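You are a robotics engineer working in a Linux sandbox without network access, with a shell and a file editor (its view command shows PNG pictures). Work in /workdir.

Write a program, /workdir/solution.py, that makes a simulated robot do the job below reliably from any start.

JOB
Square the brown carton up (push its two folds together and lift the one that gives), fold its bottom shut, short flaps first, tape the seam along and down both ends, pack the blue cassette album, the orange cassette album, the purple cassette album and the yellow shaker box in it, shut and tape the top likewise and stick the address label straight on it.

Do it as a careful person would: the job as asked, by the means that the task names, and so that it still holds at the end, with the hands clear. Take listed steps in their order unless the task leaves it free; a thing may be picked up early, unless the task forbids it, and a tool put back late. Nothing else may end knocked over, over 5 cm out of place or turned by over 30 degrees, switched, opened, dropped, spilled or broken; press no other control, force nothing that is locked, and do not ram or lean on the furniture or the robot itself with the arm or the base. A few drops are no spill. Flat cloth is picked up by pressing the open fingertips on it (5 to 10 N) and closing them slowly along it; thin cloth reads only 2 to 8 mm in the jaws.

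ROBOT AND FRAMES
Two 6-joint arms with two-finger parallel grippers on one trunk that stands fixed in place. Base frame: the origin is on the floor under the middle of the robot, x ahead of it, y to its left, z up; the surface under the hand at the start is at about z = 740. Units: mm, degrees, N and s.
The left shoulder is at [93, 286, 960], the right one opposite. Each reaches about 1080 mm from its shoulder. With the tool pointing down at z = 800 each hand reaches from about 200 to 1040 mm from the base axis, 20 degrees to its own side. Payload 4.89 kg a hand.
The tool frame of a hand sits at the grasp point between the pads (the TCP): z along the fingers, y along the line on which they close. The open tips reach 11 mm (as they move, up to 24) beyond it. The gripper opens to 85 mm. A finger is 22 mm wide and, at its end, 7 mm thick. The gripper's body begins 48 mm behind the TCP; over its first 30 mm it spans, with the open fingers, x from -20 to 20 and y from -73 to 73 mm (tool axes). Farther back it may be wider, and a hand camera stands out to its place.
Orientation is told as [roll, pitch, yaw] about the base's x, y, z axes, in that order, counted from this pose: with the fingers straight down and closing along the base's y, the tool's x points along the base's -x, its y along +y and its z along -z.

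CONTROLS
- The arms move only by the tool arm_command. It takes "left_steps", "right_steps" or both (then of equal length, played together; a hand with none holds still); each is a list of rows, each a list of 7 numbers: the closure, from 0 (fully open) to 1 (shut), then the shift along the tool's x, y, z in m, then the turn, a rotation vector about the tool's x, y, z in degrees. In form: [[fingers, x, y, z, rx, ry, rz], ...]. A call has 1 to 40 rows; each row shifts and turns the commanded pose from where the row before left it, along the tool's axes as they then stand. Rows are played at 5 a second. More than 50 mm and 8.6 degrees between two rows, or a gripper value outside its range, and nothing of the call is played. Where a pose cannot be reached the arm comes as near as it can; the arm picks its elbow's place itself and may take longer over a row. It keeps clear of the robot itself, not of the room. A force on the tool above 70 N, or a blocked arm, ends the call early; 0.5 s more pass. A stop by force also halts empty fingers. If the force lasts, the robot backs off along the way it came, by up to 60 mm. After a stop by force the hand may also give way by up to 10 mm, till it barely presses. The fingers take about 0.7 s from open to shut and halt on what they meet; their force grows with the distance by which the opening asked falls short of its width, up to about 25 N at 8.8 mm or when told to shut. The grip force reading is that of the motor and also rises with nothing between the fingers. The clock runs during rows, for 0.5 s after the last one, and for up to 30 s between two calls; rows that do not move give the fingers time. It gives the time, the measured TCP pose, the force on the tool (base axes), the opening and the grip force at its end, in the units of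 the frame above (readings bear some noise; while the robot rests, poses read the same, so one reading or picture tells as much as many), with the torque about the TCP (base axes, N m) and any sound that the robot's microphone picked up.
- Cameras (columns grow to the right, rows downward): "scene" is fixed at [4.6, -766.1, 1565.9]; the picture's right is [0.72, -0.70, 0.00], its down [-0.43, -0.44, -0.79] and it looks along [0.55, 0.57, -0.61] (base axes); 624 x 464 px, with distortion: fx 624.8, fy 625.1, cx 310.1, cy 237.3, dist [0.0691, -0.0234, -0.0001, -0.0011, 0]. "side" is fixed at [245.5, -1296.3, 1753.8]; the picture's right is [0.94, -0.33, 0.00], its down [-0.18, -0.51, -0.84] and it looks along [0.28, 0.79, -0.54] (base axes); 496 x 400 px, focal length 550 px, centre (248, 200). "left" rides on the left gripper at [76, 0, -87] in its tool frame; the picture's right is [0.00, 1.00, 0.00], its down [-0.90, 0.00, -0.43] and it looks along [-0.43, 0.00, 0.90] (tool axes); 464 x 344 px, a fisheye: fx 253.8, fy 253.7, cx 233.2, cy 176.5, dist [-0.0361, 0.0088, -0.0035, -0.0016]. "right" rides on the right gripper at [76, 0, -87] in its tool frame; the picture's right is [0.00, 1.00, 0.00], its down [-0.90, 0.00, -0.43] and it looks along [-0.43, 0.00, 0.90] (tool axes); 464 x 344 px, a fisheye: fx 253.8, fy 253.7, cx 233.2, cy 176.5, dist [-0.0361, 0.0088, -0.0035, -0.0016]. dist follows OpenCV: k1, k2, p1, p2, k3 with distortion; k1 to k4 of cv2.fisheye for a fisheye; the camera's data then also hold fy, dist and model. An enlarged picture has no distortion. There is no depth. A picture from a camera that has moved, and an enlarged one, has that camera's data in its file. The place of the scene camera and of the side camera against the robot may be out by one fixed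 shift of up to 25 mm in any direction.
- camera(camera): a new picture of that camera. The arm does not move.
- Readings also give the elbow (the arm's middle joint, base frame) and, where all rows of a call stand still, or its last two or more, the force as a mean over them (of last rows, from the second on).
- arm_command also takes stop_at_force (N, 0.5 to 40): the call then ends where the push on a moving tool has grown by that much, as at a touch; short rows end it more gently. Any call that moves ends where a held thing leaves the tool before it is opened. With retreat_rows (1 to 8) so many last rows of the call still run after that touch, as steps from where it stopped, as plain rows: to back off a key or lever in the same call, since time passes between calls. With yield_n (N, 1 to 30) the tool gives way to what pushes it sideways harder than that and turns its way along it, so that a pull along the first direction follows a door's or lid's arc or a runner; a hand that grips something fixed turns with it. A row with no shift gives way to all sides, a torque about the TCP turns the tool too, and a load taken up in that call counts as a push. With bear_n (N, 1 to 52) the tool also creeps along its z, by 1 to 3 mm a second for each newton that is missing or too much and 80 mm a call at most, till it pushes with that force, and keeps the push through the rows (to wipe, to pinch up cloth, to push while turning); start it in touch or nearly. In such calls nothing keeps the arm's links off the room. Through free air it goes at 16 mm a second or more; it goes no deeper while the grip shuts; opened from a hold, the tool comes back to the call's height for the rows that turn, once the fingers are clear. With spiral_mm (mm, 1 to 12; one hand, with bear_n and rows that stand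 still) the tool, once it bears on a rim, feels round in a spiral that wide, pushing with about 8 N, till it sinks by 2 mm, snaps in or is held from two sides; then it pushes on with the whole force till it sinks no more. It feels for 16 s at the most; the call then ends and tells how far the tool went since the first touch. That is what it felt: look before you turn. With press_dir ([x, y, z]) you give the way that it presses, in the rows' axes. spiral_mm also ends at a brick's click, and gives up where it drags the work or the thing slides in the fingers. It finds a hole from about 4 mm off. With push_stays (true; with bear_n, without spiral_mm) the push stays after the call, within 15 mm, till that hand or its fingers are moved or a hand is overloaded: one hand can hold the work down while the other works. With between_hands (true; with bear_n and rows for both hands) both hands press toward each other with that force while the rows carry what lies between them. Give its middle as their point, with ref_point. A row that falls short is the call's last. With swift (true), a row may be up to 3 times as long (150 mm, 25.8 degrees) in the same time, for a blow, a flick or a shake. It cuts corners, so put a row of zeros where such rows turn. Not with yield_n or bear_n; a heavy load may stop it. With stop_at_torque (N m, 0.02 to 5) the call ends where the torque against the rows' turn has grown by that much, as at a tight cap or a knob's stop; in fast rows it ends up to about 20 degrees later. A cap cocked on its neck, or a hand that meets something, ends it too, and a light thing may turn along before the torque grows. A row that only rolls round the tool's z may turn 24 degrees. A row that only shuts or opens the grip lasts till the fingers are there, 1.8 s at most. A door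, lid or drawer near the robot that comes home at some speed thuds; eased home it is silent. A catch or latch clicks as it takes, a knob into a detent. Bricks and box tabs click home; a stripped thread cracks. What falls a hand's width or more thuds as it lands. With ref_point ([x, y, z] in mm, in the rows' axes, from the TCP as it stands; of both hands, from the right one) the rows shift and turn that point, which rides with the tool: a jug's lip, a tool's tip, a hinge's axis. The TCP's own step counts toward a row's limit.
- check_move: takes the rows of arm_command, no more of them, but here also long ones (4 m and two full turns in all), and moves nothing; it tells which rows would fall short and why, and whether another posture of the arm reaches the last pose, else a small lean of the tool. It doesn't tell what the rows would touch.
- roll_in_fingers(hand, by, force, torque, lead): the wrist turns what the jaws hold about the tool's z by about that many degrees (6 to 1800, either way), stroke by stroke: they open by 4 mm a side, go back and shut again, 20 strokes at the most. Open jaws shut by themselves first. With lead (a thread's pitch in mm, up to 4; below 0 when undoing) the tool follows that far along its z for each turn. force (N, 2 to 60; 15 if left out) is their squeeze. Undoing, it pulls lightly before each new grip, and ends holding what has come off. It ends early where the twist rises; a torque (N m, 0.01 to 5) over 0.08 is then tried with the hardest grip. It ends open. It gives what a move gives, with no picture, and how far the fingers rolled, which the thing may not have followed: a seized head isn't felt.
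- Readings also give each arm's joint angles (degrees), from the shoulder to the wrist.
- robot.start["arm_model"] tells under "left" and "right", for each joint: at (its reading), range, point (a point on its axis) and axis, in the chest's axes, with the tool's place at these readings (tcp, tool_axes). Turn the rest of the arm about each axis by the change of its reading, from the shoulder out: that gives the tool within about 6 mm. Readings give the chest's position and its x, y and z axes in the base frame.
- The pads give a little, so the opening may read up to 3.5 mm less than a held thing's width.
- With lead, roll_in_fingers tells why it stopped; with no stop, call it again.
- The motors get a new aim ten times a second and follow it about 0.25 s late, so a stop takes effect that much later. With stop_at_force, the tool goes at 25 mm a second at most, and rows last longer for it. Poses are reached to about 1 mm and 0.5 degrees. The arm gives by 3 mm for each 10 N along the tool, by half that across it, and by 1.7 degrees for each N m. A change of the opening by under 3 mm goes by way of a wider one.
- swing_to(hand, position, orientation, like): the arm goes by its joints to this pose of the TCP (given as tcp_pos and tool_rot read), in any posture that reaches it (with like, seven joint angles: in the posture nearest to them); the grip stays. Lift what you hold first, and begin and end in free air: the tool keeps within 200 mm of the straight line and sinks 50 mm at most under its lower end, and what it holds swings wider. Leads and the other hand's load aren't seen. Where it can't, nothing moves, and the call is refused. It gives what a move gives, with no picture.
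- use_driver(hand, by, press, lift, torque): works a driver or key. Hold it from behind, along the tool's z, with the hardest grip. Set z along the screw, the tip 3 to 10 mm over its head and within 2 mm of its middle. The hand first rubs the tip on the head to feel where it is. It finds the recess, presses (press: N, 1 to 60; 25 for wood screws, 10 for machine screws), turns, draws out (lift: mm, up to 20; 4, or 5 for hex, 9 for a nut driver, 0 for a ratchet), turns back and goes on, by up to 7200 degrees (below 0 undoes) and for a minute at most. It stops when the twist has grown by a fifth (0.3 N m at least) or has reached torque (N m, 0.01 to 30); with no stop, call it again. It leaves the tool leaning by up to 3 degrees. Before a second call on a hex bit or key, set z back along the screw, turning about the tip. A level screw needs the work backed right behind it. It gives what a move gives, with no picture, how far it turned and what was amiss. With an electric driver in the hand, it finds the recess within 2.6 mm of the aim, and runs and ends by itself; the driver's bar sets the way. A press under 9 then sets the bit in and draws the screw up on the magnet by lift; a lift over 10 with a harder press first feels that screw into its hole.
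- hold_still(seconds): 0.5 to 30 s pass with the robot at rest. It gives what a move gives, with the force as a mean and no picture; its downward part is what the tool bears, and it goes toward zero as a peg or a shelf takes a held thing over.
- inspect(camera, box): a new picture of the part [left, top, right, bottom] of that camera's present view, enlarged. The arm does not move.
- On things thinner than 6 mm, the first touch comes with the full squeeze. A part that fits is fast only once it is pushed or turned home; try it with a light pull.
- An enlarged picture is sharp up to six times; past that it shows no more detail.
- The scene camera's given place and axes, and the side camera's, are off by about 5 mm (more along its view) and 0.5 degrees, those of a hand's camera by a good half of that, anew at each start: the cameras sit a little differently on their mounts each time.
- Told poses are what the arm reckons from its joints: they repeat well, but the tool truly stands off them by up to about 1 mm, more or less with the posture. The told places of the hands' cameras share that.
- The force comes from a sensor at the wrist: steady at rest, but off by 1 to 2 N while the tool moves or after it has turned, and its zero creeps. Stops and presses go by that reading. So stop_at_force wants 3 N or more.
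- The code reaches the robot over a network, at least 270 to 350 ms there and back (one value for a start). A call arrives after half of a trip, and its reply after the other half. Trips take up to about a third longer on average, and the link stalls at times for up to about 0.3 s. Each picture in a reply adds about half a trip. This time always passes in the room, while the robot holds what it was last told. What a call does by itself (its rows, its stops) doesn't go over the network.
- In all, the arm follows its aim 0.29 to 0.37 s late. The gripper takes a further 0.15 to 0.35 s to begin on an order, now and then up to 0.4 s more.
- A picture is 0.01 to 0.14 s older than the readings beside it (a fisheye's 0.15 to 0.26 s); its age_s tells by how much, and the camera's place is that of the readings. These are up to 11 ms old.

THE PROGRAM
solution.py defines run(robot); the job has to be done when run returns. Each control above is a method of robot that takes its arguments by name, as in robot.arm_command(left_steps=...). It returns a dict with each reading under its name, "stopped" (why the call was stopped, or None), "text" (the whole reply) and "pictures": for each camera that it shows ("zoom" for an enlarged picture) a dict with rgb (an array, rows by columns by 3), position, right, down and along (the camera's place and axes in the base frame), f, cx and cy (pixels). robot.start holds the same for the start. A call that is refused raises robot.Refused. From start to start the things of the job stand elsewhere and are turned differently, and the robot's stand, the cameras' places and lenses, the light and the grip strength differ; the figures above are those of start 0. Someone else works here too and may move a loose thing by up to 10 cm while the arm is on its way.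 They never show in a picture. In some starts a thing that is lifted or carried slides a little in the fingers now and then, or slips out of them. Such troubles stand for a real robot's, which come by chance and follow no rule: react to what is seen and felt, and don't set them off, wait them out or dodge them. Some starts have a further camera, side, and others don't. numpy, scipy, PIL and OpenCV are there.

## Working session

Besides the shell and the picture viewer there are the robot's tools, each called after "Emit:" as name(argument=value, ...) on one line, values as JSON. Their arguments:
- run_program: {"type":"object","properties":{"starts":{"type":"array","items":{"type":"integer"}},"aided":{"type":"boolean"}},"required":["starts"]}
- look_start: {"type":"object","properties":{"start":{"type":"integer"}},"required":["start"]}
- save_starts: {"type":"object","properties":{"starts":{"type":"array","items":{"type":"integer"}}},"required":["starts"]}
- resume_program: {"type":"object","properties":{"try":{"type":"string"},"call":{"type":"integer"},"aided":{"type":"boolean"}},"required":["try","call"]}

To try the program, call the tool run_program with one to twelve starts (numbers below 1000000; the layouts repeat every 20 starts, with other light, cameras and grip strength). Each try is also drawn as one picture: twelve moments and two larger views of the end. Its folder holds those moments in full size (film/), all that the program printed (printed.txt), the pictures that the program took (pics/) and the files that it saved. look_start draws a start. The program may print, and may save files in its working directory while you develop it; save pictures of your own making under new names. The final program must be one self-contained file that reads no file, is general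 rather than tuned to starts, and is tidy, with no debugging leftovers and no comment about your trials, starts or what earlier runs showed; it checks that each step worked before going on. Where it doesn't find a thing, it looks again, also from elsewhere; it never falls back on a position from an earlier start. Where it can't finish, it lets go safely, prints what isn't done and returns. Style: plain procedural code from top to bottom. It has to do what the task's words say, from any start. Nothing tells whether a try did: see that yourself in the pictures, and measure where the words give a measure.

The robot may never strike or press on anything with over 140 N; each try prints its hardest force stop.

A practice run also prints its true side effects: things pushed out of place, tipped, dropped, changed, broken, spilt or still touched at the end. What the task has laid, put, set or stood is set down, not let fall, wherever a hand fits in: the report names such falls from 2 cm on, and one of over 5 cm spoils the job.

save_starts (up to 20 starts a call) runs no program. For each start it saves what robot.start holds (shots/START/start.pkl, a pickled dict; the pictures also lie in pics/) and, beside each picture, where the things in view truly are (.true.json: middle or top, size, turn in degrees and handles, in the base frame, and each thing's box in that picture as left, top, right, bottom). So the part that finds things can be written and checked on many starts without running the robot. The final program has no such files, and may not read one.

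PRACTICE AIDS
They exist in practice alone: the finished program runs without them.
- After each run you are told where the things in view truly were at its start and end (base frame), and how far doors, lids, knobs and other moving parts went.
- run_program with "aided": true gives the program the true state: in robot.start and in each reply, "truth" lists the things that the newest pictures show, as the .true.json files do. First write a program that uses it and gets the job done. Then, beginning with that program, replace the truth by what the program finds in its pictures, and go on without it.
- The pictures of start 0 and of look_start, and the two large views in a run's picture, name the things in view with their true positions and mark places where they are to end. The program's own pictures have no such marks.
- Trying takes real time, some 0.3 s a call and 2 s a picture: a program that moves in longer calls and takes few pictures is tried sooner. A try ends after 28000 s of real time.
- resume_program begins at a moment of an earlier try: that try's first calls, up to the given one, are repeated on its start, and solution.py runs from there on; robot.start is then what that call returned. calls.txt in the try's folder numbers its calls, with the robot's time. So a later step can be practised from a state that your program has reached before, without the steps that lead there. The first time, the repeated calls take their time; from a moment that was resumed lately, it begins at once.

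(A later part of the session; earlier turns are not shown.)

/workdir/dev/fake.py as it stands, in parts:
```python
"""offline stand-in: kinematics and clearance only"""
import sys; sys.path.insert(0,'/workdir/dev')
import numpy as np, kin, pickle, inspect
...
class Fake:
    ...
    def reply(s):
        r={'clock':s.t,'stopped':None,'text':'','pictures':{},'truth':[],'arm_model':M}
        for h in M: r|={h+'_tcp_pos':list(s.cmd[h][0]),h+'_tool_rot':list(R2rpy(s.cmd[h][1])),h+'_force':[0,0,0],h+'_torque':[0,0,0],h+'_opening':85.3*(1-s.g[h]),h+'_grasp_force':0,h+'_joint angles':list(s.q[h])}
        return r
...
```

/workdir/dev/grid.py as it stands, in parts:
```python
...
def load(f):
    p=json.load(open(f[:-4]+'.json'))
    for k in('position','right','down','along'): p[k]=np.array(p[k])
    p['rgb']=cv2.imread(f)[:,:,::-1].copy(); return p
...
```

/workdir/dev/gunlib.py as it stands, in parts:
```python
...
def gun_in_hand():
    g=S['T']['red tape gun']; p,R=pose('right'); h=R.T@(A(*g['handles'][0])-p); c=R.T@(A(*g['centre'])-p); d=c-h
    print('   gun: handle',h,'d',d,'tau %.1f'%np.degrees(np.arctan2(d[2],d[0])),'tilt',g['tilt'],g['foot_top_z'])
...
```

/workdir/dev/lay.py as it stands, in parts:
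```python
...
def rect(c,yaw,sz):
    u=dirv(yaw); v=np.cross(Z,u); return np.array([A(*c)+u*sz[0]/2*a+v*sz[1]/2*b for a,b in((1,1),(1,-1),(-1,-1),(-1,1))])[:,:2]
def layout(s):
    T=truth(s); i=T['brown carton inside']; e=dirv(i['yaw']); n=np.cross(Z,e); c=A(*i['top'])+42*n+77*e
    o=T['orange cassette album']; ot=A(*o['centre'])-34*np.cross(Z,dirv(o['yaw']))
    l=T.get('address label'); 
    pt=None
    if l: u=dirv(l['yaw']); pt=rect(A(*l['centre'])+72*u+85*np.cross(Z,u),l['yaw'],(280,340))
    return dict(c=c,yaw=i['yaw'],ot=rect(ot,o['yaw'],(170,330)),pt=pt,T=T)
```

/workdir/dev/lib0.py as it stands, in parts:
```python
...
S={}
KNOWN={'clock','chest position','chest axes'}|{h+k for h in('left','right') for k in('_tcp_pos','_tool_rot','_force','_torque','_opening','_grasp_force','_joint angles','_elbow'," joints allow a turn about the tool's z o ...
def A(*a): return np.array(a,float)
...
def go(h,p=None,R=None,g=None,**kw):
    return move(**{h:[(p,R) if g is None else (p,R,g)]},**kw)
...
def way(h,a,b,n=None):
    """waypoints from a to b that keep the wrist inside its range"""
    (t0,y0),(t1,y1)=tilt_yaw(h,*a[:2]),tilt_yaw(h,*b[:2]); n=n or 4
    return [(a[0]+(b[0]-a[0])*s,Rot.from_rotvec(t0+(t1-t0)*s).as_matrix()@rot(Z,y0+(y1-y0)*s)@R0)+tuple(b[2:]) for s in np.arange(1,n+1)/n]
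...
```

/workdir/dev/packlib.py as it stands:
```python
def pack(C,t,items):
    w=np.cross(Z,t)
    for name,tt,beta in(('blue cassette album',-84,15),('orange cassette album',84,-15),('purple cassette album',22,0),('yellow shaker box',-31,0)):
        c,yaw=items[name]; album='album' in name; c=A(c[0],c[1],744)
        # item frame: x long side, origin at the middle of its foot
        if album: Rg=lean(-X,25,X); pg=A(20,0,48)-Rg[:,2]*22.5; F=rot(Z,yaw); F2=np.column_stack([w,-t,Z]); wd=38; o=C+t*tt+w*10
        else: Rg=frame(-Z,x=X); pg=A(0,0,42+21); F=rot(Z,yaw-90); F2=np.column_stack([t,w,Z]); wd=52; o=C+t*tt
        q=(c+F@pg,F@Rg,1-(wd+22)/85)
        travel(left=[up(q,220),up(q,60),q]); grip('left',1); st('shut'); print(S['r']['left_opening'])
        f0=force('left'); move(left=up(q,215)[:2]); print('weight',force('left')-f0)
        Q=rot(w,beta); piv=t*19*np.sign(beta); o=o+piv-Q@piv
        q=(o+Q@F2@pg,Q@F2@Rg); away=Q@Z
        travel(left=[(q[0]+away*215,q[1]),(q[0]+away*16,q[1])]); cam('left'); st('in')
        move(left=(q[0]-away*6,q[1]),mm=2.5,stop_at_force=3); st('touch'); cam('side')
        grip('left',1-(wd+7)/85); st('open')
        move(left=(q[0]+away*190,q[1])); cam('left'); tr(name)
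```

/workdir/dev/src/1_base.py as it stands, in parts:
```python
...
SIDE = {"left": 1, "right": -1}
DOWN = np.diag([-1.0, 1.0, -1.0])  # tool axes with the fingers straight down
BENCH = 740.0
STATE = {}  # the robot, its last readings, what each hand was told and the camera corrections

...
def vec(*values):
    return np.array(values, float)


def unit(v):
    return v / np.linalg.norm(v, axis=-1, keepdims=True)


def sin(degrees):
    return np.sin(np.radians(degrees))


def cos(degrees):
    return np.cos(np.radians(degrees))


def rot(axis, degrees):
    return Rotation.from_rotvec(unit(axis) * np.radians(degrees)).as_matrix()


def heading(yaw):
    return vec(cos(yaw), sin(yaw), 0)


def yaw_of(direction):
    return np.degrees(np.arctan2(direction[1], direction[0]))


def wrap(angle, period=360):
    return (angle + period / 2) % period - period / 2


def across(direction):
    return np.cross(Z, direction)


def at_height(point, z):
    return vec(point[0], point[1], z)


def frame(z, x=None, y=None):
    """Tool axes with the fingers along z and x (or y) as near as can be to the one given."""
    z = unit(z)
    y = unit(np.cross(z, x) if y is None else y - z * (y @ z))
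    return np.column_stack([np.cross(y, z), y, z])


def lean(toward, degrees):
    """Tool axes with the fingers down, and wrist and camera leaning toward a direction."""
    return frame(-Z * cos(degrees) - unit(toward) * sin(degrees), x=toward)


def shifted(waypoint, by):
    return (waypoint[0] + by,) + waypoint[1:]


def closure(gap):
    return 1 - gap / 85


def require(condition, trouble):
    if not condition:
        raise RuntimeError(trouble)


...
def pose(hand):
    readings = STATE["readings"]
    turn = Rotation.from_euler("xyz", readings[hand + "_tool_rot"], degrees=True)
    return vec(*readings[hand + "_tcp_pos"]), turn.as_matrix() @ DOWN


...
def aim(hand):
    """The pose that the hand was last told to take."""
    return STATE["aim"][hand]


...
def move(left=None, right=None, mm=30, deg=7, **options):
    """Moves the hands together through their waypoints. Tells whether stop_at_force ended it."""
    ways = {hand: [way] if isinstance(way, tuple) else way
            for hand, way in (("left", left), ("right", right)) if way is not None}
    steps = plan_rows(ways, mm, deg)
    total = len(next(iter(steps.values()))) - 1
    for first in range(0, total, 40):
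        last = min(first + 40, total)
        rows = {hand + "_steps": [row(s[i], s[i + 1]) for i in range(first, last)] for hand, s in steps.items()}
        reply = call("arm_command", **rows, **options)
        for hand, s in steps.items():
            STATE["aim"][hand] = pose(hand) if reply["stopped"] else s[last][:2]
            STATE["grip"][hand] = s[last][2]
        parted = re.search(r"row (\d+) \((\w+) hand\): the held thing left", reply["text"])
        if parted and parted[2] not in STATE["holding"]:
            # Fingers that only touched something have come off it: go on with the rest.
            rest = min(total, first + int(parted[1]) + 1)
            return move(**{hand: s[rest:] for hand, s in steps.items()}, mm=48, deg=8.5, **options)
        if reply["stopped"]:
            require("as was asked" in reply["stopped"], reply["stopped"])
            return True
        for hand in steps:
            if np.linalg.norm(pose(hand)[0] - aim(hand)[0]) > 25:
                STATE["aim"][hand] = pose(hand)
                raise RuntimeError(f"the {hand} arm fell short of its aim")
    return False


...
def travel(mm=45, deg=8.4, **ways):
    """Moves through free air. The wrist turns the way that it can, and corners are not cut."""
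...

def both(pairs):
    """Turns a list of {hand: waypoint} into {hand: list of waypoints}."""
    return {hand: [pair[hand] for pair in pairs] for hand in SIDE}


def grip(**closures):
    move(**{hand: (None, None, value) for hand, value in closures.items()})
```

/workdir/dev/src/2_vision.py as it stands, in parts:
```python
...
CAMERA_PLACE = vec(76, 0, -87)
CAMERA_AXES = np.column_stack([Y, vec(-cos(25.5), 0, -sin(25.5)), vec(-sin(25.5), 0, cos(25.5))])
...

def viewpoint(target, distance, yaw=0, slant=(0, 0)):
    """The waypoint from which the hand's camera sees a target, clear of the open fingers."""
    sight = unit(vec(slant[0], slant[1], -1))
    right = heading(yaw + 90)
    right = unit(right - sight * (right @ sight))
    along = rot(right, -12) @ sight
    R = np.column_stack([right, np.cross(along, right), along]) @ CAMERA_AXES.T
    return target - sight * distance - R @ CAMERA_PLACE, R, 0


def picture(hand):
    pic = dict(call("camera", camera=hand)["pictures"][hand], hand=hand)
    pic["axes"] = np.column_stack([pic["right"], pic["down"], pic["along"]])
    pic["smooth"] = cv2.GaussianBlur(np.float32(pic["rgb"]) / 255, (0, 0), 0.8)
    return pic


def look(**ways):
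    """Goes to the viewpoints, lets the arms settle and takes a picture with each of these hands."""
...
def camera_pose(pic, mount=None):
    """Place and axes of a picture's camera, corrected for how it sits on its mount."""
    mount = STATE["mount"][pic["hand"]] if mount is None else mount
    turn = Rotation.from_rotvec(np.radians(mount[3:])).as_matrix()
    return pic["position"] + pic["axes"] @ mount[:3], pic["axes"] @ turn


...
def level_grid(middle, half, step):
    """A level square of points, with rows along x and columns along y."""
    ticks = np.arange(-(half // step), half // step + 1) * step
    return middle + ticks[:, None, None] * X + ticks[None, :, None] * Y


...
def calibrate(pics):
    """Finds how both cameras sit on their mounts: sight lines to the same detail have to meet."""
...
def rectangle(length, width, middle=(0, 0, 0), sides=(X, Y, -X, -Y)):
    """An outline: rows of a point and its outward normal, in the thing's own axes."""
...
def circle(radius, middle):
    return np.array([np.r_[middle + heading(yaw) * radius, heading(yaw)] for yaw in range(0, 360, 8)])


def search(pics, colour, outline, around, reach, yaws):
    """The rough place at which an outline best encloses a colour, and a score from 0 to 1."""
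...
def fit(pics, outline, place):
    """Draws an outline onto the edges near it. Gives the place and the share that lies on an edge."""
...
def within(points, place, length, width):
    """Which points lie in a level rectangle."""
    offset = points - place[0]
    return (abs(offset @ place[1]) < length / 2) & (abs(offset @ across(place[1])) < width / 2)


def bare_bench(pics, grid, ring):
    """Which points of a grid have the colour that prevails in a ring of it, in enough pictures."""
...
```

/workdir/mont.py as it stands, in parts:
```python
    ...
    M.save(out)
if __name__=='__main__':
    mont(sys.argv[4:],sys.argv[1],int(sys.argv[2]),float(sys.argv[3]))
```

```bash
cd /workdir; python3 - <<'E'
s=open('dev/src/2_vision.py').read()
a=s.index('def viewpoint'); b=s.index('def picture')
s=s[:a]+'''def viewpoint(hand, target, distance, yaw=0, slant=(0, 0)):
    """The waypoint from which a hand's camera sees a target, clear of the open fingers."""
    shoulder = vec(60, 420 * SIDE[hand], 960)
    outward = unit(at_height(target - shoulder, 0))
    for extra in np.arange(0, 1.2, 0.05):
        sight = unit(vec(slant[0], slant[1], -1) + outward * extra)
        right = heading(yaw + 90)
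        right = unit(right - sight * (right @ sight))
        along = rot(right, -12) @ sight
        R = np.column_stack([right, np.cross(along, right), along]) @ CAMERA_AXES.T
        p = target - sight * distance - R @ CAMERA_PLACE
        if np.linalg.norm(p - 242 * R[:, 2] - shoulder) < 790:
            break
    return p, R, 0


'''+s[b:]
open('dev/src/2_vision.py','w').write(s)
s=open('dev/src/1_base.py').read()
s=s.replace('''def both(pairs):''','''def over(hand, goal, height):
    """The way to a waypoint that crosses at a given height or above."""
    start = aim(hand)[0]
    return [(at_height(start, max(start[2], height)), None),
            (at_height(goal[0], max(goal[0][2], height)),) + goal[1:], goal]


def aside(hand):
    """The way to where a hand waits, clear of the work and of the other arm."""
    return over(hand, (vec(520, 400 * SIDE[hand], CLEAR + 30), DOWN, 0), CLEAR)


def both(pairs):''').replace('''STATE = {}''','''CLEAR = BENCH + 320  # the fingers pass over everything at this height
STATE = {}''')
s+='''def press(newtons, **zeros):
    """Lowers hands that are in touch, or nearly, till each bears that much more than its zero."""
    for _ in range(8):
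        lacking = {hand: newtons - (force(hand) - zero)[2] for hand, zero in zeros.items()}
        if max(lacking.values()) < 0.2 * newtons:
            return
        move(**{hand: shifted(aim(hand), -Z * np.clip(lack / 4, 0, 2.5)) for hand, lack in lacking.items()})
    raise RuntimeError("the fingers found nothing to press on")


'''
open('dev/src/1_base.py','w').write(s)
E
cat > dev/src/3_things.py <<'E'
# ---------------------------------------------------------------- finding the things

LENGTH, WIDTH, WALL, FLAP, CARD = 230.0, 154.0, 96.0, 79.0, 3.6  # the carton, inside
FOLD = (LENGTH + WIDTH) / 2  # from the middle of the flat carton to each fold
TOP = rectangle(LENGTH + 2 * CARD, WIDTH + 2 * CARD)
TRAY = BENCH + 4
HUB = vec(129, 27.5, 25)  # middle of the roll's upper face; the gun's axes start in its handle, x to the head
HUB_RADIUS = 37.0
# colour, outline, its height, the angle after which it repeats
THINGS = {
    "flat carton": ("brown", np.vstack([rectangle(380, 254), rectangle(387, WALL, sides=(X, -X))]), BENCH + 8, 180),
    "opened carton": ("brown", rectangle(LENGTH, WALL + 2 * FLAP), BENCH + 154, 180),
    "open bottom": ("brown", TOP, BENCH + 254, 180),
    "shut bottom": ("brown", TOP, BENCH + 176, 180),
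    "open top": ("brown", TOP, BENCH + 177, 180),
    "shut top": ("brown", TOP, BENCH + 100, 180),
    "blue album": ("blue", rectangle(112, 38), TRAY + 72, 180),
    "orange album": ("orange", rectangle(112, 38), TRAY + 72, 180),
    "purple album": ("purple", rectangle(112, 38), TRAY + 72, 180),
    "yellow shaker": ("yellow", rectangle(52, 52), TRAY + 68, 90),
    "label": ("white", rectangle(114, 76, sides=(Y, -X, -Y)), TRAY + 75, 360),
    "tape gun": ("red", np.vstack([rectangle(130, 23, (6, 0, -10)), circle(HUB_RADIUS, HUB - 17 * Z)]), TRAY + 46, 360),
}


def apart(a, b):
    return np.linalg.norm((a[0] - b[0])[:2])


def locate(pics, name, guess, reach=200, turn=180):
    """The place of a thing within reach and turn of a guess, or None if the pictures don't show it."""
    colour, outline, height, period = THINGS[name]
    turn = min(turn, period / 2)
    yaws = yaw_of(guess[1]) + np.arange(-turn, turn + 1, 3)
    place, score = search(pics, colour, outline, at_height(guess[0], height), reach, yaws)
    place, share = fit(pics, outline, place)
    return place if score > 0.12 and share > (0.55 if colour == "brown" else 0.75) else None


def find(hand, name, guess, distance, yaw=0, turn=180, height=CLEAR):
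    """Looks for a thing, from higher up and from other sides if need be, till it is seen from close by."""
    others = [(0, (0.3, 0)), (170, (0, 0)), (120, (0.2, 0.4)), (120, (0.2, -0.4)), (280, (0.2, 0))]
    farther, slant = 0, (0, 0)
    for _ in range(9):
        view = viewpoint(hand, at_height(guess[0], THINGS[name][2]), distance + farther, yaw, slant)
        place = locate(look(**{hand: over(hand, view, height)}), name, guess, 200 + farther, turn)
        if place and not farther and apart(place, guess) < 35:
            return place
        if place:
            guess, farther, slant = place, 0, (0, 0)
        elif others:
            farther, slant = others.pop(0)
        else:
            break
    raise RuntimeError(f"the {name} was not found")


def find_carton(hand, name, guess):
    """Finds the standing carton from above, with its length across the picture."""
    distance = 230 if name == "open bottom" else 270
    return find(hand, name, guess, distance, yaw_of(guess[1]) - 90 * SIDE[hand], height=THINGS[name][2] + 70)


def survey():
    """Looks over the bench from several sides. Gives the things' places and a map of the bare bench."""
    pics = look(**{hand: viewpoint(hand, vec(570, 260 * side, BENCH), 520) for hand, side in SIDE.items()})
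    (middle, _), _ = search(pics, *THINGS["flat carton"][:2], vec(600, 0, BENCH + 8), 300, range(-135, -44, 5))
    for yaw, ahead, inward in ((75, 0, 0), (20, 0, 0.5), (-20, 0.5, 0), (-70, 0.1, -0.1)):
        pics += look(**{hand: viewpoint(hand, middle + vec(50, 290 * side, 20), 350, yaw * side, (ahead, -inward * side))
                        for hand, side in SIDE.items()})
    calibrate(pics)
    guesses = {name: (middle + vec(50, 380, 0), X) for name, *_ in PACKING}
    guesses.update({"flat carton": (middle, -Y), "label": (middle + vec(-60, -300, 0), X),
                    "tape gun": (middle + vec(-70, -440, 0), X)})
    places = {name: locate(pics, name, guess, 330, 60 if name == "label" else 180) or guess
              for name, guess in guesses.items()}
    return places, map_bench(pics, places)


def map_bench(pics, places):
    """A grid over the bench, the room around each of its points, and the x of the bench's near edge."""
    carton = places["flat carton"]
    grid = level_grid(carton[0], 450, 2)
    covered = within(grid, carton, 394, 262)
    free = bare_bench(pics, grid, within(grid, carton, 500, 340) & ~within(grid, carton, 410, 280)) | covered
    free &= ~within(grid, places["label"], 150, 130)
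    free = cv2.morphologyEx(np.uint8(free), cv2.MORPH_OPEN, np.ones((9, 9), np.uint8))
    _, parts = cv2.connectedComponents(free)
    free = parts == parts[len(grid) // 2, len(grid) // 2]
    edge = np.argmax(free[:, covered.any(0)].mean(1) > 0.5)
    free[:edge + 6] = True
    return grid, 2 * cv2.distanceTransform(np.uint8(free), cv2.DIST_L2, 5) - 1, grid[edge, 0, 0]


def room(bench, points):
    """The least distance from each row of points to anything that stands on the bench."""
    grid, distances, _ = bench
    cells = np.clip(np.int32(np.round((points - grid[0, 0])[..., :2] / 2)), 0, len(grid) - 1)
    return distances[cells[..., 0], cells[..., 1]].min(-1)


E
cat > dev/src/4_square.py <<'E'
# ---------------------------------------------------------------- squaring the carton up

def roomy_place(carton, label, bench):
    """The nearest place for the flat carton at which the fingers fit in beside both folds."""
    middles = level_grid(carton[0], 90, 3).reshape(-1, 1, 3)
    feeder = label[0] + rectangle(52, 120)[:, :3] @ rot(Z, yaw_of(label[1])).T
    best = (-np.inf, carton)
    for turn in range(-24, 25, 2):
        e = rot(Z, turn) @ carton[1]
        axes = rot(Z, yaw_of(e))
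        for_card = room(bench, middles + THINGS["flat carton"][1][:, :3] * vec(1, 1.12, 0) @ axes.T)
        for_fingers = room(bench, middles + rectangle(2 * FOLD + 47, 70, sides=(X, -X))[:, :3] @ axes.T)
        to_feeder = abs((feeder - middles - e * (FOLD + 12)) @ axes)[..., :2] - vec(20, 62)
        for_hands = np.minimum(for_fingers, to_feeder.max(2).min(1))
        score = (np.minimum(for_hands, 12) + 3 * np.minimum(for_card, 3) - 0.04 * abs(turn)
                 - 0.03 * np.linalg.norm(middles[:, 0] - carton[0], axis=1) - 100 * (middles[:, 0, 0] < bench[2] + 90))
        if score.max() > best[0]:
            best = (score.max(), (middles[score.argmax(), 0], e))
    return best[1]


def find_flat(guess):
    """Looks down on both folds of the flat carton."""
    views = {hand: over(hand, viewpoint(hand, guess[0] - guess[1] * 170 * side, 290), BENCH + 150)
             for hand, side in SIDE.items()}
    place = locate(look(**views), "flat carton", guess)
    if place:
        return place
    travel(right=aside("right"))
    return find("left", "flat carton", guess, 380)


def slide_flat(carton, goal):
    """Slides the flat carton over the bench under the fingertips of both hands."""
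    def hands(place, heights):
        return {hand: (at_height(place[0] - place[1] * 120 * side, heights[hand]), lean(-place[1] * side, 0), 0)
                for hand, side in SIDE.items()}

    travel(**{hand: over(hand, way, BENCH + 150) for hand, way in hands(carton, dict.fromkeys(SIDE, BENCH + 35)).items()})
    zeros = {hand: force(hand) for hand in SIDE}
    move(**hands(carton, dict.fromkeys(SIDE, BENCH + 20)), mm=5)
    press(10, **zeros)
    move(**hands(goal, {hand: aim(hand)[0][2] for hand in SIDE}), mm=6, deg=2)
    move(**hands(goal, dict.fromkeys(SIDE, BENCH + 60)), mm=20)


def fold_hands(carton, angle, squeeze):
    """The fingers at both folds when the carton has opened by an angle.

    The right fold rises first. Past 45 degrees the left one rises too, so that the carton
    stands on one edge as a diamond and can be opened beyond square.
    """
    middle, e = at_height(carton[0], BENCH), carton[1]
    short = np.interp(angle, [0, 45, 90, 140], [0, 45, 55, 78])
    long = angle - short
    middle = middle + e * 30 * min(angle - 2, 45) / 45
    half = FOLD - squeeze / 2 + CARD * sin(short)
    left = middle - e * (half - LENGTH * (1 - cos(long))) + Z * (4.5 + LENGTH * sin(long))
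    right = middle + e * (half - WIDTH * (1 - cos(short))) + Z * (3.1 + WIDTH * sin(short))
    tilt_left, tilt_right = rot(across(e), -np.clip(short - 55, 0, 30)), rot(across(e), np.clip(long - 52, 0, 30))
    return {"left": (left + tilt_left @ (18 * Z - 11 * e), tilt_left @ lean(-e, 0), closure(50)),
            "right": (right + tilt_right @ (14 * Z + 11 * e), tilt_right @ lean(e, 0), closure(50))}


def open_carton(carton):
    """Pushes the folds together and lifts the one that gives. False if the folds were not felt."""
    beside = fold_hands(carton, 2, -11)
    travel(**{hand: over(hand, shifted(way, Z * 25), BENCH + 150) for hand, way in beside.items()})
    zero = force("right") - force("left")
    blocked = move(**beside, mm=4, stop_at_force=8)
    if not blocked:
        move(**fold_hands(carton, 2, 20), mm=3)
    if blocked or (force("right") - force("left") - zero) @ carton[1] < 30:
        move(**both([{hand: (at_height(way[0], aim(hand)[0][2] + rise), None) for hand, way in beside.items()}
                     for rise in (1, 130)]))
        return False
    stages = [(4, 20), (7, 18), (10, 15), (15, 12), (20, 9), (30, 7), (40, 5), (45, 5)]
    stages += [(angle, 3) for angle in (*range(50, 136, 5), 135, 135, 135, *range(130, 64, -5))]
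    move(**both([fold_hands(carton, *stage) for stage in stages]), mm=10)
    move(**{hand: shifted(aim(hand), -carton[1] * 35 * side) for hand, side in SIDE.items()}, mm=5)
    return True


def square_up(places, bench):
    """Opens the flat carton into a tube that lies on its side. Gives the place of its upper wall."""
    carton, slides = places["flat carton"], 0
    for _ in range(8):
        carton = find_flat(carton)
        goal = roomy_place(carton, places["label"], bench)
        if slides < 2 and apart(goal, carton) + 130 * np.linalg.norm(goal[1] - carton[1]) > 4:
            slide_flat(carton, goal)
            carton, slides = goal, slides + 1
            continue
        slides = 0
        if open_carton(carton):
            view = viewpoint("left", at_height(carton[0], BENCH + WIDTH), 290, yaw_of(carton[1]) + 90)
            pics = look(left=over("left", view, CLEAR), right=aside("right"))
            if not locate(pics, "flat carton", carton, 80, 20):
                return locate(pics[:1], "opened carton", carton, 80, 20) or find("left", "opened carton", carton, 290, turn=40)
    raise RuntimeError("the carton would not open")


def work_place(carton, bench):
    """Where the carton is to stand: aslant between the arms, as far from the other things as can be."""
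    t = heading(152)
    x = np.clip(carton[0][0], 540, 660)
    spots = np.array([[vec(x, y, BENCH)] for y in range(-20, 111, 10)])
    sides = np.array([vec(ahead, 150 * side, 0) for ahead in range(-100, 81, 20) for side in (-1, 1)])
    score = np.minimum(room(bench, spots + sides), 80) - 0.1 * abs(spots[:, 0, 1] - 40)
    return spots[score.argmax(), 0], t


def pinch_flaps():
    grip(left=1, right=1)
    require(all(2 < opening(hand) < 7 for hand in SIDE), "the short flaps are not in the fingers")
    STATE["holding"] = set(SIDE)


def release_flaps():
    STATE["holding"] = set()
    grip(left=0.6, right=0.6)
    move(**{hand: shifted(aim(hand), Z * 80) for hand in SIDE})


def stand_up(opened, spot):
    """Takes the tube by its short bottom flaps, stands it bottom up and sets its creases square."""
    e = opened[1]
    tilt = np.interp(min(opened[0][0], spot[0]), [480, 650], [35, 60])

    def hands(middle, turn, angle, grip_at=()):
        wall = -Y * cos(angle) + Z * sin(angle)
        R = frame(X * sin(tilt) - wall * cos(tilt), x=-X)
        return {hand: (middle + turn @ (Y * side * (LENGTH + CARD) / 2 - wall * 5 - X * 115), turn @ R) + grip_at
                for hand, side in SIDE.items()}

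    at_flaps = hands(at_height(opened[0], BENCH + 77) - e * WIDTH / 2 * cos(74), rot(Z, yaw_of(e) + 90), 74, (0.4,))
    travel(**{hand: over(hand, shifted(way, -way[1][:, 2] * 90), BENCH + 230) for hand, way in at_flaps.items()})
    move(**at_flaps, mm=20)
    pinch_flaps()
    lifted, upright = at_height(spot, BENCH + 175), rot(Y, 90)
    move(**hands(at_height(opened[0] - e * 10, BENCH + 125), rot(Z, yaw_of(e) + 90), 90), mm=15, deg=4)
    move(**both([hands(lifted, rot(Y, pitch), 90) for pitch in range(0, 91, 10)]), mm=25, deg=6)
    move(**both([hands(lifted, upright, angle) for angle in (120, 140, 155, 155, 155, 140, 120, 90)]), deg=6)
    move(**hands(at_height(spot, BENCH + 128), upright, 90), mm=10)
    release_flaps()


def carry_by_flaps(carton, goal, rim):
    """Lifts the standing, open carton by its short flaps and sets it down at another place."""
    def hands(share, height, closed):
        middle = at_height(carton[0] + (goal[0] - carton[0]) * share, rim + height)
        t = rot(Z, wrap(yaw_of(goal[1]) - yaw_of(carton[1])) * share) @ carton[1]
        return {hand: (middle + t * side * (LENGTH + CARD) / 2, frame(-Z, y=t), closed) for hand, side in SIDE.items()}

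    travel(**{hand: over(hand, way, rim + 65) for hand, way in hands(0, 45, 0.5).items()})
    move(**hands(0, -9, 0.5), mm=15)
    pinch_flaps()
    move(**both([hands(share, 16, 1) for share in np.linspace(0, 1, 9)]), mm=20)
    move(**hands(1, -9, 1), mm=8)
    release_flaps()


E
cat > dev/src/5_flaps.py <<'E'
# ---------------------------------------------------------------- folding the flaps

# The part of the fingers that touches: its middle and its corners, in the tool's axes.
SHUT_TIPS = (vec(0, 0, 24.5), [vec(x, y * half, z) for x in (-11, 11) for y in (-1, 1) for half, z in ((6.5, 0), (13, -6))])
OPEN_TIPS = (vec(0, 0, 11), [vec(x, y, 0) for x in (-11, 11) for y in (-3.25, 3.25)])


def on_flap(hinge, out, R, tips):
    """Makes waypoints that put the tips on the outside of a flap, at a fold angle and a radius."""
    def waypoint(angle, radius, lift=0):
        along, normal = Z * cos(angle) - out * sin(angle), Z * sin(angle) + out * cos(angle)
        stand_off = CARD / 2 + lift - min(normal @ R @ corner for corner in tips[1])
        return hinge + along * radius + normal * stand_off - R @ tips[0], R, int(tips is SHUT_TIPS)
    return waypoint


def hold_down(waypoint, newtons):
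    """Sets the left fingers, which hover just above the shut flaps, down on them."""
    zero = force("left")
    move(left=waypoint, mm=5)
    press(newtons, left=zero)


def fold_flaps(carton):
    """Folds the short flaps in, then the long ones, and leaves the left hand holding these down."""
    middle, t = carton[0] - Z * FLAP, carton[1]
    w = across(t)

    # The open right hand folds its short flap with one finger and ends with a finger on each.
    R = lean(w, 15)
    one_tip = (OPEN_TIPS[0] - Y * 45.75 * np.sign(R[:, 1] @ t), OPEN_TIPS[1])
    far = on_flap(middle - t * 116.8 - Z * 4 + w * 22, -t, R, one_tip)
    near = on_flap(middle + t * 116.8 - Z * 4 + w * 26, t, lean(t, 40), SHUT_TIPS)
    above = carton[0][2] + 70
    travel(right=over("right", far(0, 100, 20), above), left=over("left", near(0, 100, 20), above))
    move(right=[far(0, 60, 18)] + [far(*at) for at in ((0, 60), (20, 59), (40, 58), (55, 58), (60, 62), (62, 64),
                                                       (75, 70), (85, 73), (92, 74.3))],
         left=[near(0, 55, 18)] + [near(*at) for at in ((0, 55), (20, 54), (40, 52), (55, 50), (75, 47), (95, 44))], mm=12)

    first = on_flap(middle - w * 78.8, -w, lean(-w, 32), OPEN_TIPS)
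    start = aim("left")[0]
    travel(left=[(start + Z * 60 + t * 50, None), (start + Z * 120 + t * 70 - w * 110, lean(t - w, 30)),
                 first(0, 108, 25), first(0, 68, 15)])
    sweep = [(0, 68), (15, 65), (30, 62), (45, 59), (60, 57), (75, 54), (90, 52), (90, 52, -5)]
    move(left=[first(*at) for at in sweep], mm=12)

    second = on_flap(middle + w * 78.8 - t * 40, w, lean(w, 25), OPEN_TIPS)
    travel(right=[shifted(aim("right"), -R[:, 2] * 115), second(0, 108, 20), second(0, 68, 15)])
    move(right=[second(*at) for at in sweep], mm=12)

    # The left hand lets go of its flap and comes down astride the seam, a finger on each flap.
    astride = on_flap(middle + t * 72, t, lean(t, 25), OPEN_TIPS)
    travel(left=[shifted(aim("left"), Z * 75 - w * 25), shifted(astride(90, 0, 75), t * 20 - w * 40), astride(90, 0, 60)])
    zero = force("left")
    move(left=astride(90, 0, -6), mm=12)
    press(14, left=zero)
    move(right=shifted(aim("right"), -aim("right")[1][:, 2] * 120))


def shut(end, guess):
    """Shuts the carton's bottom or top, whichever is up. Gives the place of the shut face."""
    travel(right=aside("right"))
    carton = find_carton("left", "open " + end, guess)
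    fold_flaps(carton)
    return find_carton("right", "shut " + end, carton)


E
cat > dev/src/6_tape.py <<'E'
# ---------------------------------------------------------------- taping

ROLLER = vec(235.4, -35.6, 0)  # in the gun's axes
ROLLER_RADIUS = 13.0
TAPE_PRESS = 7.0


def gun_grasp(tilt, along, up):
    """The tool's position and axes in the gun's axes."""
    return vec(along, 0, up), rot(Y, -tilt) @ rot(Z, 180) @ DOWN


def see_grasp():
    """How the gun sits in the right hand, from the outline of its red hub; None if it is not there."""
    pic = picture("right")
    hue, saturation, value = cv2.split(cv2.cvtColor(pic["smooth"], cv2.COLOR_RGB2HSV))
    red = np.uint8((abs(wrap(hue - 2)) < 16) & (saturation > 0.2) & (value > 0.06))
    red[180:] = 0
    red = cv2.morphologyEx(red, cv2.MORPH_OPEN, np.ones((5, 5), np.uint8))
    contours, _ = cv2.findContours(red, cv2.RETR_EXTERNAL, cv2.CHAIN_APPROX_NONE)
    rim = max(contours, key=cv2.contourArea, default=None)
    if rim is None or cv2.contourArea(rim) < 5000 or not 18 < opening("right") < 26:
        return None
    lens = np.array([[pic["f"], 0, pic["cx"]], [0, pic["fy"], pic["cy"]], [0, 0, 1]])
    rays = cv2.fisheye.undistortPoints(np.float64(rim[rim[:, 0].min(1) > 3]), lens, np.float64(pic["dist"]))[:, 0]
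    (place, axes), (p, R) = camera_pose(pic), pose("right")
    eye, rays = R.T @ (place - p), np.column_stack([rays, np.ones(len(rays))]) @ axes.T @ R

    def misfit(guess):
        point, turn = gun_grasp(*guess)
        start, lines = point + turn @ eye - HUB, rays @ turn.T
        return np.linalg.norm(start - lines * start[2] / lines[:, 2:], axis=1) - HUB_RADIUS

    result = least_squares(misfit, vec(38, 48, 0), loss="cauchy", f_scale=1)
    return gun_grasp(*result.x) if np.median(abs(result.fun)) < 1.5 else None


def at_gun(gun, grasp):
    """The hand's pose at the gun where that lies."""
    axes = rot(Z, yaw_of(gun[1]))
    return at_height(gun[0], TRAY + 29) + axes @ grasp[0], axes @ gun_grasp(30, 0, 0)[1]


def grasp_gun(guess):
    """Finds the gun and shuts the right hand on its handle. Gives the place at which it lies."""
    for _ in range(4):
        guess = find("right", "tape gun", guess, 300, yaw_of(guess[1]) - 90)
        p, R = at_gun(guess, gun_grasp(30, 50, 2))
        travel(right=over("right", (p + Z * 50, R, closure(55)), BENCH + 230))
        if not move(right=(p, R), mm=5, stop_at_force=8):
            grip(right=1)
            if see_grasp():
                STATE["holding"].add("right")
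                return guess
            grip(right=closure(55))
        move(right=(p + Z * 150, R))
    raise RuntimeError("the tape gun could not be gripped")


def put_gun_back(home):
    grasp = see_grasp()
    require(grasp, "the tape gun is no longer in the hand")
    p, R = at_gun(home, grasp)
    travel(right=[(p + Z * 290, R), (p + Z * 60, R)], mm=30, deg=7)
    move(right=(p + Z, R), mm=8)
    STATE["holding"].discard("right")
    grip(right=closure(55))
    move(right=(p + Z * 200, R))


def roller_at(carton, grasp, along, up, pitch, push=(0, 0)):
    """The hand's pose with the roller at a point by the seam and the handle raised by a pitch.

    A push (N, along the seam and up) moves the pose on by as much as arm and grip will give.
    """
    middle, t = carton
    axes = np.column_stack([-t * cos(pitch) - Z * sin(pitch), Z * cos(pitch) - t * sin(pitch), across(t)])
    stiff = unit(axes @ at_height(grasp[0] - ROLLER, 0))
    push = t * push[0] + Z * push[1]
    give = 2.85 * push - 2.45 * stiff * (stiff @ push)
    return middle + t * along + Z * up + give + axes @ (grasp[0] - ROLLER), axes @ grasp[1]


def roll_face(carton, grasp, normal, points, midway=None):
    """Rolls tape onto one face through points (along, up, pitch), keeping the press right at each."""
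    out = carton[1] * normal[0] + Z * normal[1]

    def pressing(point, newtons):
        return shifted(roller_at(carton, grasp, *point, -vec(*normal) * newtons), out * offset)

    def feel(point):
        """Presses at a point. Gives by how much the face stands out there, and the force."""
        move(right=pressing(point, TAPE_PRESS), mm=7, deg=3)
        felt = (force("right") - zero) @ out
        require(18 < opening("right") < 26, "the tape gun is no longer in the hand")
        return np.clip((felt - TAPE_PRESS) * (pressing(point, 0)[0] - pressing(point, 0.8)[0]) @ out, -5, 8), felt

    offset = 0
    move(right=shifted(pressing(points[0], 0), out * 5), mm=8, deg=4)
    zero = force("right")
    for index, point in enumerate(points):
        for _ in range(5):
            change, felt = feel(point)
            offset += change
            if felt > TAPE_PRESS - 1.5:
                break
        require(felt > TAPE_PRESS - 3, "the roller did not meet the carton")
        if midway and index == 1:
            midway()
    move(right=shifted(pressing(points[-1], 0), out * 0), mm=6)


def tape_seam(carton, grasp):
    """Lays one strip up the far end, along the seam and down the near end, and cuts it."""
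    middle, t = carton
    w = across(t)
    end, top = LENGTH / 2 + CARD + ROLLER_RADIUS, ROLLER_RADIUS

    def clear_seam():
        edge = on_flap(middle - w * 78.8 - Z * CARD / 2, -w, lean(-w, 45), OPEN_TIPS)
        travel(left=[shifted(aim("left"), Z * 30 + t * 20), shifted(edge(90, 24, 60), t * 80 - w * 60), edge(90, 24, 12)])
        hold_down(edge(90, 24, -4), 20)

    move(right=roller_at(carton, grasp, -end - 20, -46, 106), mm=20, deg=4)
    roll_face(carton, grasp, (-1, 0), [(-end, -46, 106), (-end, -28, 98), (-end, -8, 90)])
    move(right=[roller_at(carton, grasp, *at) for at in ((-end - 3, 6, 80), (-end + 8, top + 3, 68))], mm=8, deg=4)
    roll_face(carton, grasp, (0, 1), [(-109, top, 64), (-55, top, 80), (20, top, 62), (70, top, 48), (110, top, 38)], clear_seam)
    move(right=[roller_at(carton, grasp, *at) for at in ((end - 8, top + 3, 38), (end + 4, 6, 38))], mm=8)
    roll_face(carton, grasp, (1, 0), [(end, -11, 38), (end, -33, 38), (end, -58, 38)])
    STATE["heard"] = ""
    for pitch in range(48, 69, 4):
        move(right=roller_at(carton, grasp, end, -60, pitch, (-1, 0)), mm=8, deg=3)
        if "snap" in STATE["heard"]:
            break
    move(right=[roller_at(carton, grasp, end + 35, -60, pitch), roller_at(carton, grasp, end + 35, 50, 66)], mm=20, deg=4)


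def tape(carton, places):
    """Fetches the gun, tapes the shut face that the left hand holds down, and puts the gun back."""
    home = places["tape gun"] = grasp_gun(places["tape gun"])
    move(right=shifted(aim("right"), Z * 60), mm=10)
    move(right=shifted(aim("right"), Z * 220), mm=25)
    travel(right=roller_at(carton, gun_grasp(39, 47, 0), -150, 60, 95), mm=30, deg=7)
    grasp = see_grasp()
    require(grasp, "the tape gun is no longer in the hand")
    tape_seam(carton, grasp)
    travel(left=aside("left"))
    put_gun_back(home)


E
cat > dev/src/7_pack.py <<'E'
# ---------------------------------------------------------------- turning over and packing

# what is packed, its place along the carton, and by how much it leans inward while it is lowered
PACKING = (("blue album", -87, 15), ("orange album", 87, -15), ("purple album", 27, 0), ("yellow shaker", -34, 0))


def turn_over(carton, goal):
    """Squeezes the long walls between the fingertips of both hands and turns the carton upright."""
    start, end = at_height(carton[0], BENCH + FLAP + WALL / 2), at_height(goal[0], BENCH + 50)
    high = at_height((start + end) / 2, BENCH + 250)

    def hands(middle, t, pitch, roll, gap):
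        turn, ways = rot(across(t), -roll), {}
        edge = 11 * np.clip(pitch / 3, -1, 1)
        for hand, side in SIDE.items():
            out = -across(t) * side
            R = frame(-out * cos(pitch) - Z * sin(pitch), x=out * sin(pitch) - Z * cos(pitch))
            touch = out * (WIDTH / 2 + CARD + gap) + Z * (edge - 25)
            ways[hand] = (middle + turn @ (touch - R @ vec(-edge, 0, 11)), turn @ R, 0)
        return ways

    def on_the_way(stage):
        first, last = start + Z * 30, end + Z * 30
        path = np.array([first, 0.4 * first + 0.6 * high, high, high, high, 0.4 * last + 0.6 * high, last])
        *middle, pitch, roll = (np.interp(stage, range(7), values) for values in
                                (*path.T, (55, 30, 12, 0, -12, -30, -50), (0, 12, 45, 90, 135, 168, 180)))
        return hands(vec(*middle), unit(carton[1] + (goal[1] - carton[1]) * stage / 6), pitch, roll, gap)

    travel(**{hand: over(hand, way, BENCH + 260) for hand, way in hands(start, carton[1], 55, 0, 25).items()})
    zero = force("right") - force("left")
    for gap in (-3, -4, -5.5, -7):
        move(**hands(start, carton[1], 55, 0, gap), mm=8)
        squeeze = (force("right") - force("left") - zero) @ across(carton[1]) / 2
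        if squeeze > 7:
            break
    require(squeeze > 5, "the carton is not between the hands")
    move(**on_the_way(0), mm=10)
    move(**both([on_the_way(stage) for stage in np.linspace(0, 6, 37)[1:]]), mm=30, deg=8.4)
    move(**both([hands(end, goal[1], -50, 180, opened) for opened in (gap, gap, 25)]), mm=6)
    move(**{hand: shifted(way, Z * 200) for hand, way in hands(end, goal[1], -50, 180, 60).items()})


def item_grasp(name):
    """The tool's position and axes from the middle of an item's foot (x along it), and the gripped width."""
    if "album" in name:
        R = lean(-X, 25) @ rot(Z, 180)
        return vec(20, 0, 48) - R[:, 2] * 22.5, R, 38
    return vec(0, 0, 63), lean(X, 0), 52


def pick_item(name, guess):
    """Finds an item and lifts it with the left hand."""
    point, R, width = item_grasp(name)
    for _ in range(4):
        guess = find("left", name, guess, 250, height=BENCH + 250)
        ways = [rot(Z, yaw_of(guess[1]) + turn) for turn in range(0, 360, THINGS[name][3])]
        foot = at_height(guess[0], TRAY)
        axes = min(ways, key=lambda way: np.linalg.norm(foot - way[:, 0] * 80 - vec(560, 450, TRAY)))
        grasp = (foot + axes @ point, axes @ R, closure(width + 20))
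        travel(left=over("left", shifted(grasp, Z * 45), BENCH + 200))
        if not move(left=grasp, mm=5, stop_at_force=6):
            grip(left=1)
            if abs(opening("left") - width) < 3:
                STATE["holding"].add("left")
                move(left=shifted(grasp[:2], Z * 215))
                return
            grip(left=grasp[2])
        move(left=shifted(grasp, Z * 100))
    raise RuntimeError(f"the {name} could not be gripped")


def place_item(name, carton, along, slant):
    """Lowers the held item onto the carton's floor and lets go."""
    point, R, width = item_grasp(name)
    t, w = carton[1], across(carton[1])
    foot = at_height(carton[0], TRAY) + t * along
    tilt = rot(w, slant)
    axes = tilt @ rot(Z, yaw_of(w if "album" in name else t))
    if "album" in name:
        corner = t * width / 2 * np.sign(slant)
        foot = foot + w * 10 + corner - tilt @ corner
    down, up = (foot + axes @ point, axes @ R), tilt @ Z
    travel(left=[shifted(down, up * 215), shifted(down, up * 90)], mm=35)
    move(left=shifted(down, up * 14), mm=5, stop_at_force=4)
    move(left=shifted(down, -up * 6), mm=2.5, stop_at_force=3)
    require((pose("left")[0] - down[0]) @ up < 12, f"the {name} met something above the carton's floor")
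    STATE["holding"].discard("left")
    grip(left=closure(width + 7))
    move(left=[shifted(down, up * 30), shifted(down, up * 190)], mm=25)


def pack(carton, places):
    travel(right=aside("right"))
    for name, along, slant in PACKING:
        carton = find_carton("left", "open top", carton)
        pick_item(name, places[name])
        place_item(name, carton, along, slant)
    return carton


E
cat > dev/src/8_label.py <<'E'
# ---------------------------------------------------------------- the label

THIRD = 38.0  # of the label's length; it bends between its thirds


def label_axes(direction, slope):
    """Along and normal to the label's raised end, and the axes of the tool that pinches it."""
    tilt = rot(across(direction), slope)
    return tilt @ direction, tilt @ Z, frame(tilt @ rot(Z, 70) @ direction, y=tilt @ Z)


def pick_label(guess):
    """Raises the label's free end with the lower finger, pinches it and draws the label off the feeder."""
    for _ in range(3):
        middle, direction = guess = find("right", "label", guess, 220, turn=60, height=BENCH + 200)
        along, normal, R = label_axes(direction, 50)
        side = across(direction)

        def at_end(slope, gap):
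            end = middle - direction * THIRD / 2 - rot(side, slope) @ direction * THIRD
            return end + along * 12 - side * 14 - R[:, 2] * 24 + normal * gap / 2, R, closure(gap)

        travel(right=over("right", shifted(at_end(0, 36), Z * 40 - direction * 25), BENCH + 220), mm=30)
        blocked = move(right=[shifted(at_end(0, 36), -direction * 20), at_end(0, 36)], mm=5, stop_at_force=5)
        if not blocked:
            move(right=[at_end(slope, 36) for slope in (10, 30, 50)] + [at_end(50, gap) for gap in (*range(32, 0, -4), 0, 0, 0)], mm=3)
            move(right=shifted(aim("right"), -along * 80), mm=4)
        move(right=shifted(aim("right"), Z * 60))
        if not blocked and opening("right") > 0.15:
            return
    raise RuntimeError("the label could not be gripped")


def stick_label(carton):
    """Lays the label along the carton's top, far end first, and presses each third of it down."""
    t, w = carton[1], across(carton[1])
    middle = carton[0] + w * 38 - t * 3
    along, normal, R = label_axes(-t, 45)
    tips = on_flap(middle - Z * CARD / 2, -t, frame(lean(-t - w, 30)[:, 2], x=-t), SHUT_TIPS)

    def holding(far_slope, middle_slope, gap=0):
        bend = middle - t * 1.5 * THIRD + Z + (rot(-w, far_slope) + rot(-w, middle_slope)) @ t * THIRD
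        return bend - along * 26 + w * 14 - R[:, 2] * 24 + normal * gap / 2, R, closure(gap)

    start, above = aim("right")[0], shifted(holding(53, 51), Z * 30)
    travel(right=[(vec(max(start[0], 560), start[1], BENCH + 250), None),
                  (at_height(carton[0] + vec(20, -135, 0), BENCH + 250), R), above], mm=25)
    move(right=[holding(*slopes) for slopes in ((53, 51), (53, 51), (30, 40), (15, 30), (0, 18))], mm=5)
    travel(left=over("left", tips(90, -THIRD, 20), BENCH + 200))
    hold_down(tips(90, -THIRD, -2), 7)
    move(right=[holding(0, 18, gap) for gap in (4, 8, 12, 16, 16, 16)])
    move(right=shifted(aim("right"), -along * 30 - normal * 3), mm=3)
    move(right=shifted(aim("right"), Z * 50 - R[:, 2] * 90), mm=15)
    for spot in (0, THIRD):
        move(left=[tips(90, spot - THIRD, 12), tips(90, spot, 12)], mm=6)
        hold_down(tips(90, spot, -2), 7)
    travel(left=tips(90, THIRD, 100), right=aside("right"))


E
cat > dev/src/9_run.py <<'E'
# ---------------------------------------------------------------- the job

def run(robot):
    STATE.update(robot=robot, readings=robot.start, heard="", holding=set(),
                 mount={hand: np.zeros(6) for hand in SIDE}, grip=dict.fromkeys(SIDE, 0))
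    STATE["aim"] = {hand: pose(hand) for hand in SIDE}
    places, bench = survey()
    opened = square_up(places, bench)
    spot = work_place(places["flat carton"], bench)
    stand_up(opened, spot[0])
    carry_by_flaps((spot[0], Y), spot, THINGS["open bottom"][2])
    carton = shut("bottom", spot)
    tape(carton, places)
    carton = find_carton("left", "shut bottom", carton)
    turn_over(carton, spot)
    carton = pack(spot, places)
    carton = shut("top", carton)
    tape(carton, places)
    pick_label(places["label"])
    carton = find_carton("left", "shut top", carton)
    travel(left=aside("left"))
    stick_label(carton)
    find_carton("left", "shut top", carton)
    travel(left=aside("left"))
E
cat > dev/off.py <<'E'
"""offline reach check of dev/src over the layouts: python3 dev/off.py [starts]"""
import sys,glob,warnings,pickle,os; warnings.simplefilter('ignore'); sys.path.insert(0,'/workdir/dev')
import numpy as np, lay, fake, grid, inspect
src=''.join(open(f).read() for f in sorted(glob.glob('/workdir/dev/src/*.py')))
LOW=('arm_command','move','travel','grip','look','call','press','hold_down','feel','find','find_carton','flag')
def flag(s,kind,val,info=''):
    f=sys._getframe(1)
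    while f.f_code.co_name in LOW: f=f.f_back
    k=(f.f_code.co_name,f.f_lineno,kind)
    if k not in s.log or val<s.log[k][0]: s.log[k]=(val,info)
fake.Fake.flag=flag
def one(s):
    G={}; exec(compile(src,'sol','exec'),G); globals().update({k:v for k,v in G.items() if k[0]!='_'})
    L=lay.layout(s); T=L['T']; c=at_height(L['c'],748); e=heading(L['yaw'])
    def mk(h):
        p=grid.load(f'/workdir/shots/{s}/pics/000_{h}.png'); p.update(hand=h,axes=np.column_stack([p['right'],p['down'],p['along']]),smooth=cv2.GaussianBlur(np.float32(p['rgb'])/255,(0,0),.8)); return p
    STATE['mount']={h:np.zeros(6) for h in SIDE}; pics=[mk('left'),mk('right')]
    lab=T.get('address label'); lab=(vec(*lab['centre']),heading(lab['yaw']+90)) if lab else G['locate'](pics,'label',(c-300*Y,X),300,45)
    E=lab[0][0]-85-35
    P={'flat carton':(c,e),'label':lab,'tape gun':(lab[0]-lab[1]*12-across(lab[1])*155,lab[1])}
    boxes=[('feeder',lab[0]+lab[1]*26-38*Z,rot(Z,yaw_of(lab[1])),vec(59,58,37))]
    for k in range(5): boxes.append(('leaflet',vec(E+395+96,c[1],740+26+53*k),np.eye(3),vec(96-19*(k+.5),260,26)))
    for n,t in T.items():
        if 'album' in n or 'shaker' in n:
            P[n.replace(' cassette','').replace(' box','')]=(vec(*t['centre']),heading(t['yaw'])); boxes.append((n.split()[0],vec(*t['centre']),rot(Z,t['yaw']),vec(*t['size'])/2))
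    o=P['orange album']; v=across(o[1])
    for n,k in(('blue album',-74),('purple album',74),('yellow shaker',-152)): P.setdefault(n,(o[0]+v*k,o[1]))
    def bare(pics,g,ring):
        im=np.uint8((g[...,0]>E)&~((g[...,0]>E+395)&(abs(g[...,1]-c[1])<240)))
        for poly in(L['ot'],lay.rect(lab[0]+85*lab[1]-72*across(lab[1]),yaw_of(lab[1]),(340,280))): cv2.fillPoly(im,[np.int32(((poly-g[0,0,:2])/2)[:,::-1].round())],0)
        return im>0
    st={}
    def locate(pics,name,guess,*a):
        if name=='flat carton' and st.get('open'): return None
        p=P.get(name,guess); return at_height(p[0],THINGS[name][2]),p[1]
    def wrapf(n,after):
        f=G[n]
        def g(*a,**k): r=f(*a,**k); after(r,*a); return r
        G[n]=g
    def slid(r,a,b): P['flat carton']=b; st['slide']=((b[0]-a[0])[:2],round(yaw_of(b[1])-yaw_of(a[1])))
    wrapf('slide_flat',slid); wrapf('open_carton',lambda *a:st.update(open=1)); wrapf('work_place',lambda r,*a:st.update(spot=r[0][:2]))
    def picked(r,n,*a): R.boxes=[b for b in R.boxes if b[0]!=n.split()[0]]
    wrapf('pick_item',picked)
    def force(h):
        f=sys._getframe(1); n=f.f_code.co_name; l=f.f_locals
        if n=='open_carton' and 'blocked' in l: return -l['carton'][1]*28*SIDE[h]
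        if n=='turn_over' and 'zero' in l: return -across(l['carton'][1])*8*SIDE[h]
        if n=='feel': return l['out']*7
        return np.zeros(3)
    def opening(h):
        f=sys._getframe(1); n=f.f_code.co_name
        return f.f_locals.get('width') or (22 if n=='feel' else 4)
    G.update(picture=lambda h:None,calibrate=lambda p:0,search=lambda *a:((c,e),1),locate=locate,bare_bench=bare,force=force,opening=opening,press=lambda *a,**k:0,see_grasp=lambda:gun_grasp(36+s%2*7,47,0))
    G.update({k:(lambda *a,**k:True) for k in G if k.startswith('is_')})
    R=fake.Fake(boxes=boxes); R.q={h:np.array(pickle.load(open(f'/workdir/shots/{s}/start.pkl','rb'))[h+'_joint angles'],float) for h in SIDE}; R.cmd={h:fake.fk(h,R.q[h])[:2] for h in SIDE}; R.start=R.reply()
    G['run'](R)
    return f"{s} c{c[:2].round()} {L['yaw']} slide {st.get('slide')} spot {st.get('spot')} t{R.t:.0f} n{R.calls}\n"+''.join('    %s:%d %s %s %s\n'%(*k,*v) for k,v in R.log.items())
if __name__=='__main__':
    open('/tmp/sol.py','w').write(src)
    from multiprocessing import Pool
    with Pool(2) as p:
        for r in p.imap(one,[int(a) for a in sys.argv[1:]] or range(20)): print(r,end='',flush=True)
E
export OMP_NUM_THREADS=1; time python3 dev/off.py 9 3
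```

```text
9 c[564.  77.] -88.0 slide (array([0., 0.]), 8) spot [563.7  60. ] t716 n217
    tape_seam:883 right hits leaflet 0 palm
    roll_face:858 right hits leaflet 6 palm
3 c[675.  49.] -92.0 slide (array([-84.,  15.]), 2) spot [660.  50.] t723 n217
    open_carton:600 right hits feeder 7 palm
    stand_up:673 right joint 4 -42 [ 658.  -71. 1030.]
    stand_up:673 right unreachable -1 [ 656.  -69. 1030.]
    stand_up:673 right self 14 ('fore', 'cam')
    release_flaps:652 right joint 4 -5 [ 655.  -67. 1063.]
    carry_by_flaps:685 right joint 4 -5 [ 655.  -67. 1063.]
    pick_item:969 left joint 7 -2 [733. 305. 940.]
    pick_item:970 left joint 7 -2 [733. 305. 847.]
    pick_item:971 left joint 7 -2 [733. 305. 807.]
    pick_item:974 left joint 7 -2 [733. 305. 834.]
real	0m7.645s
user	0m13.546s
sys	0m0.634s
```

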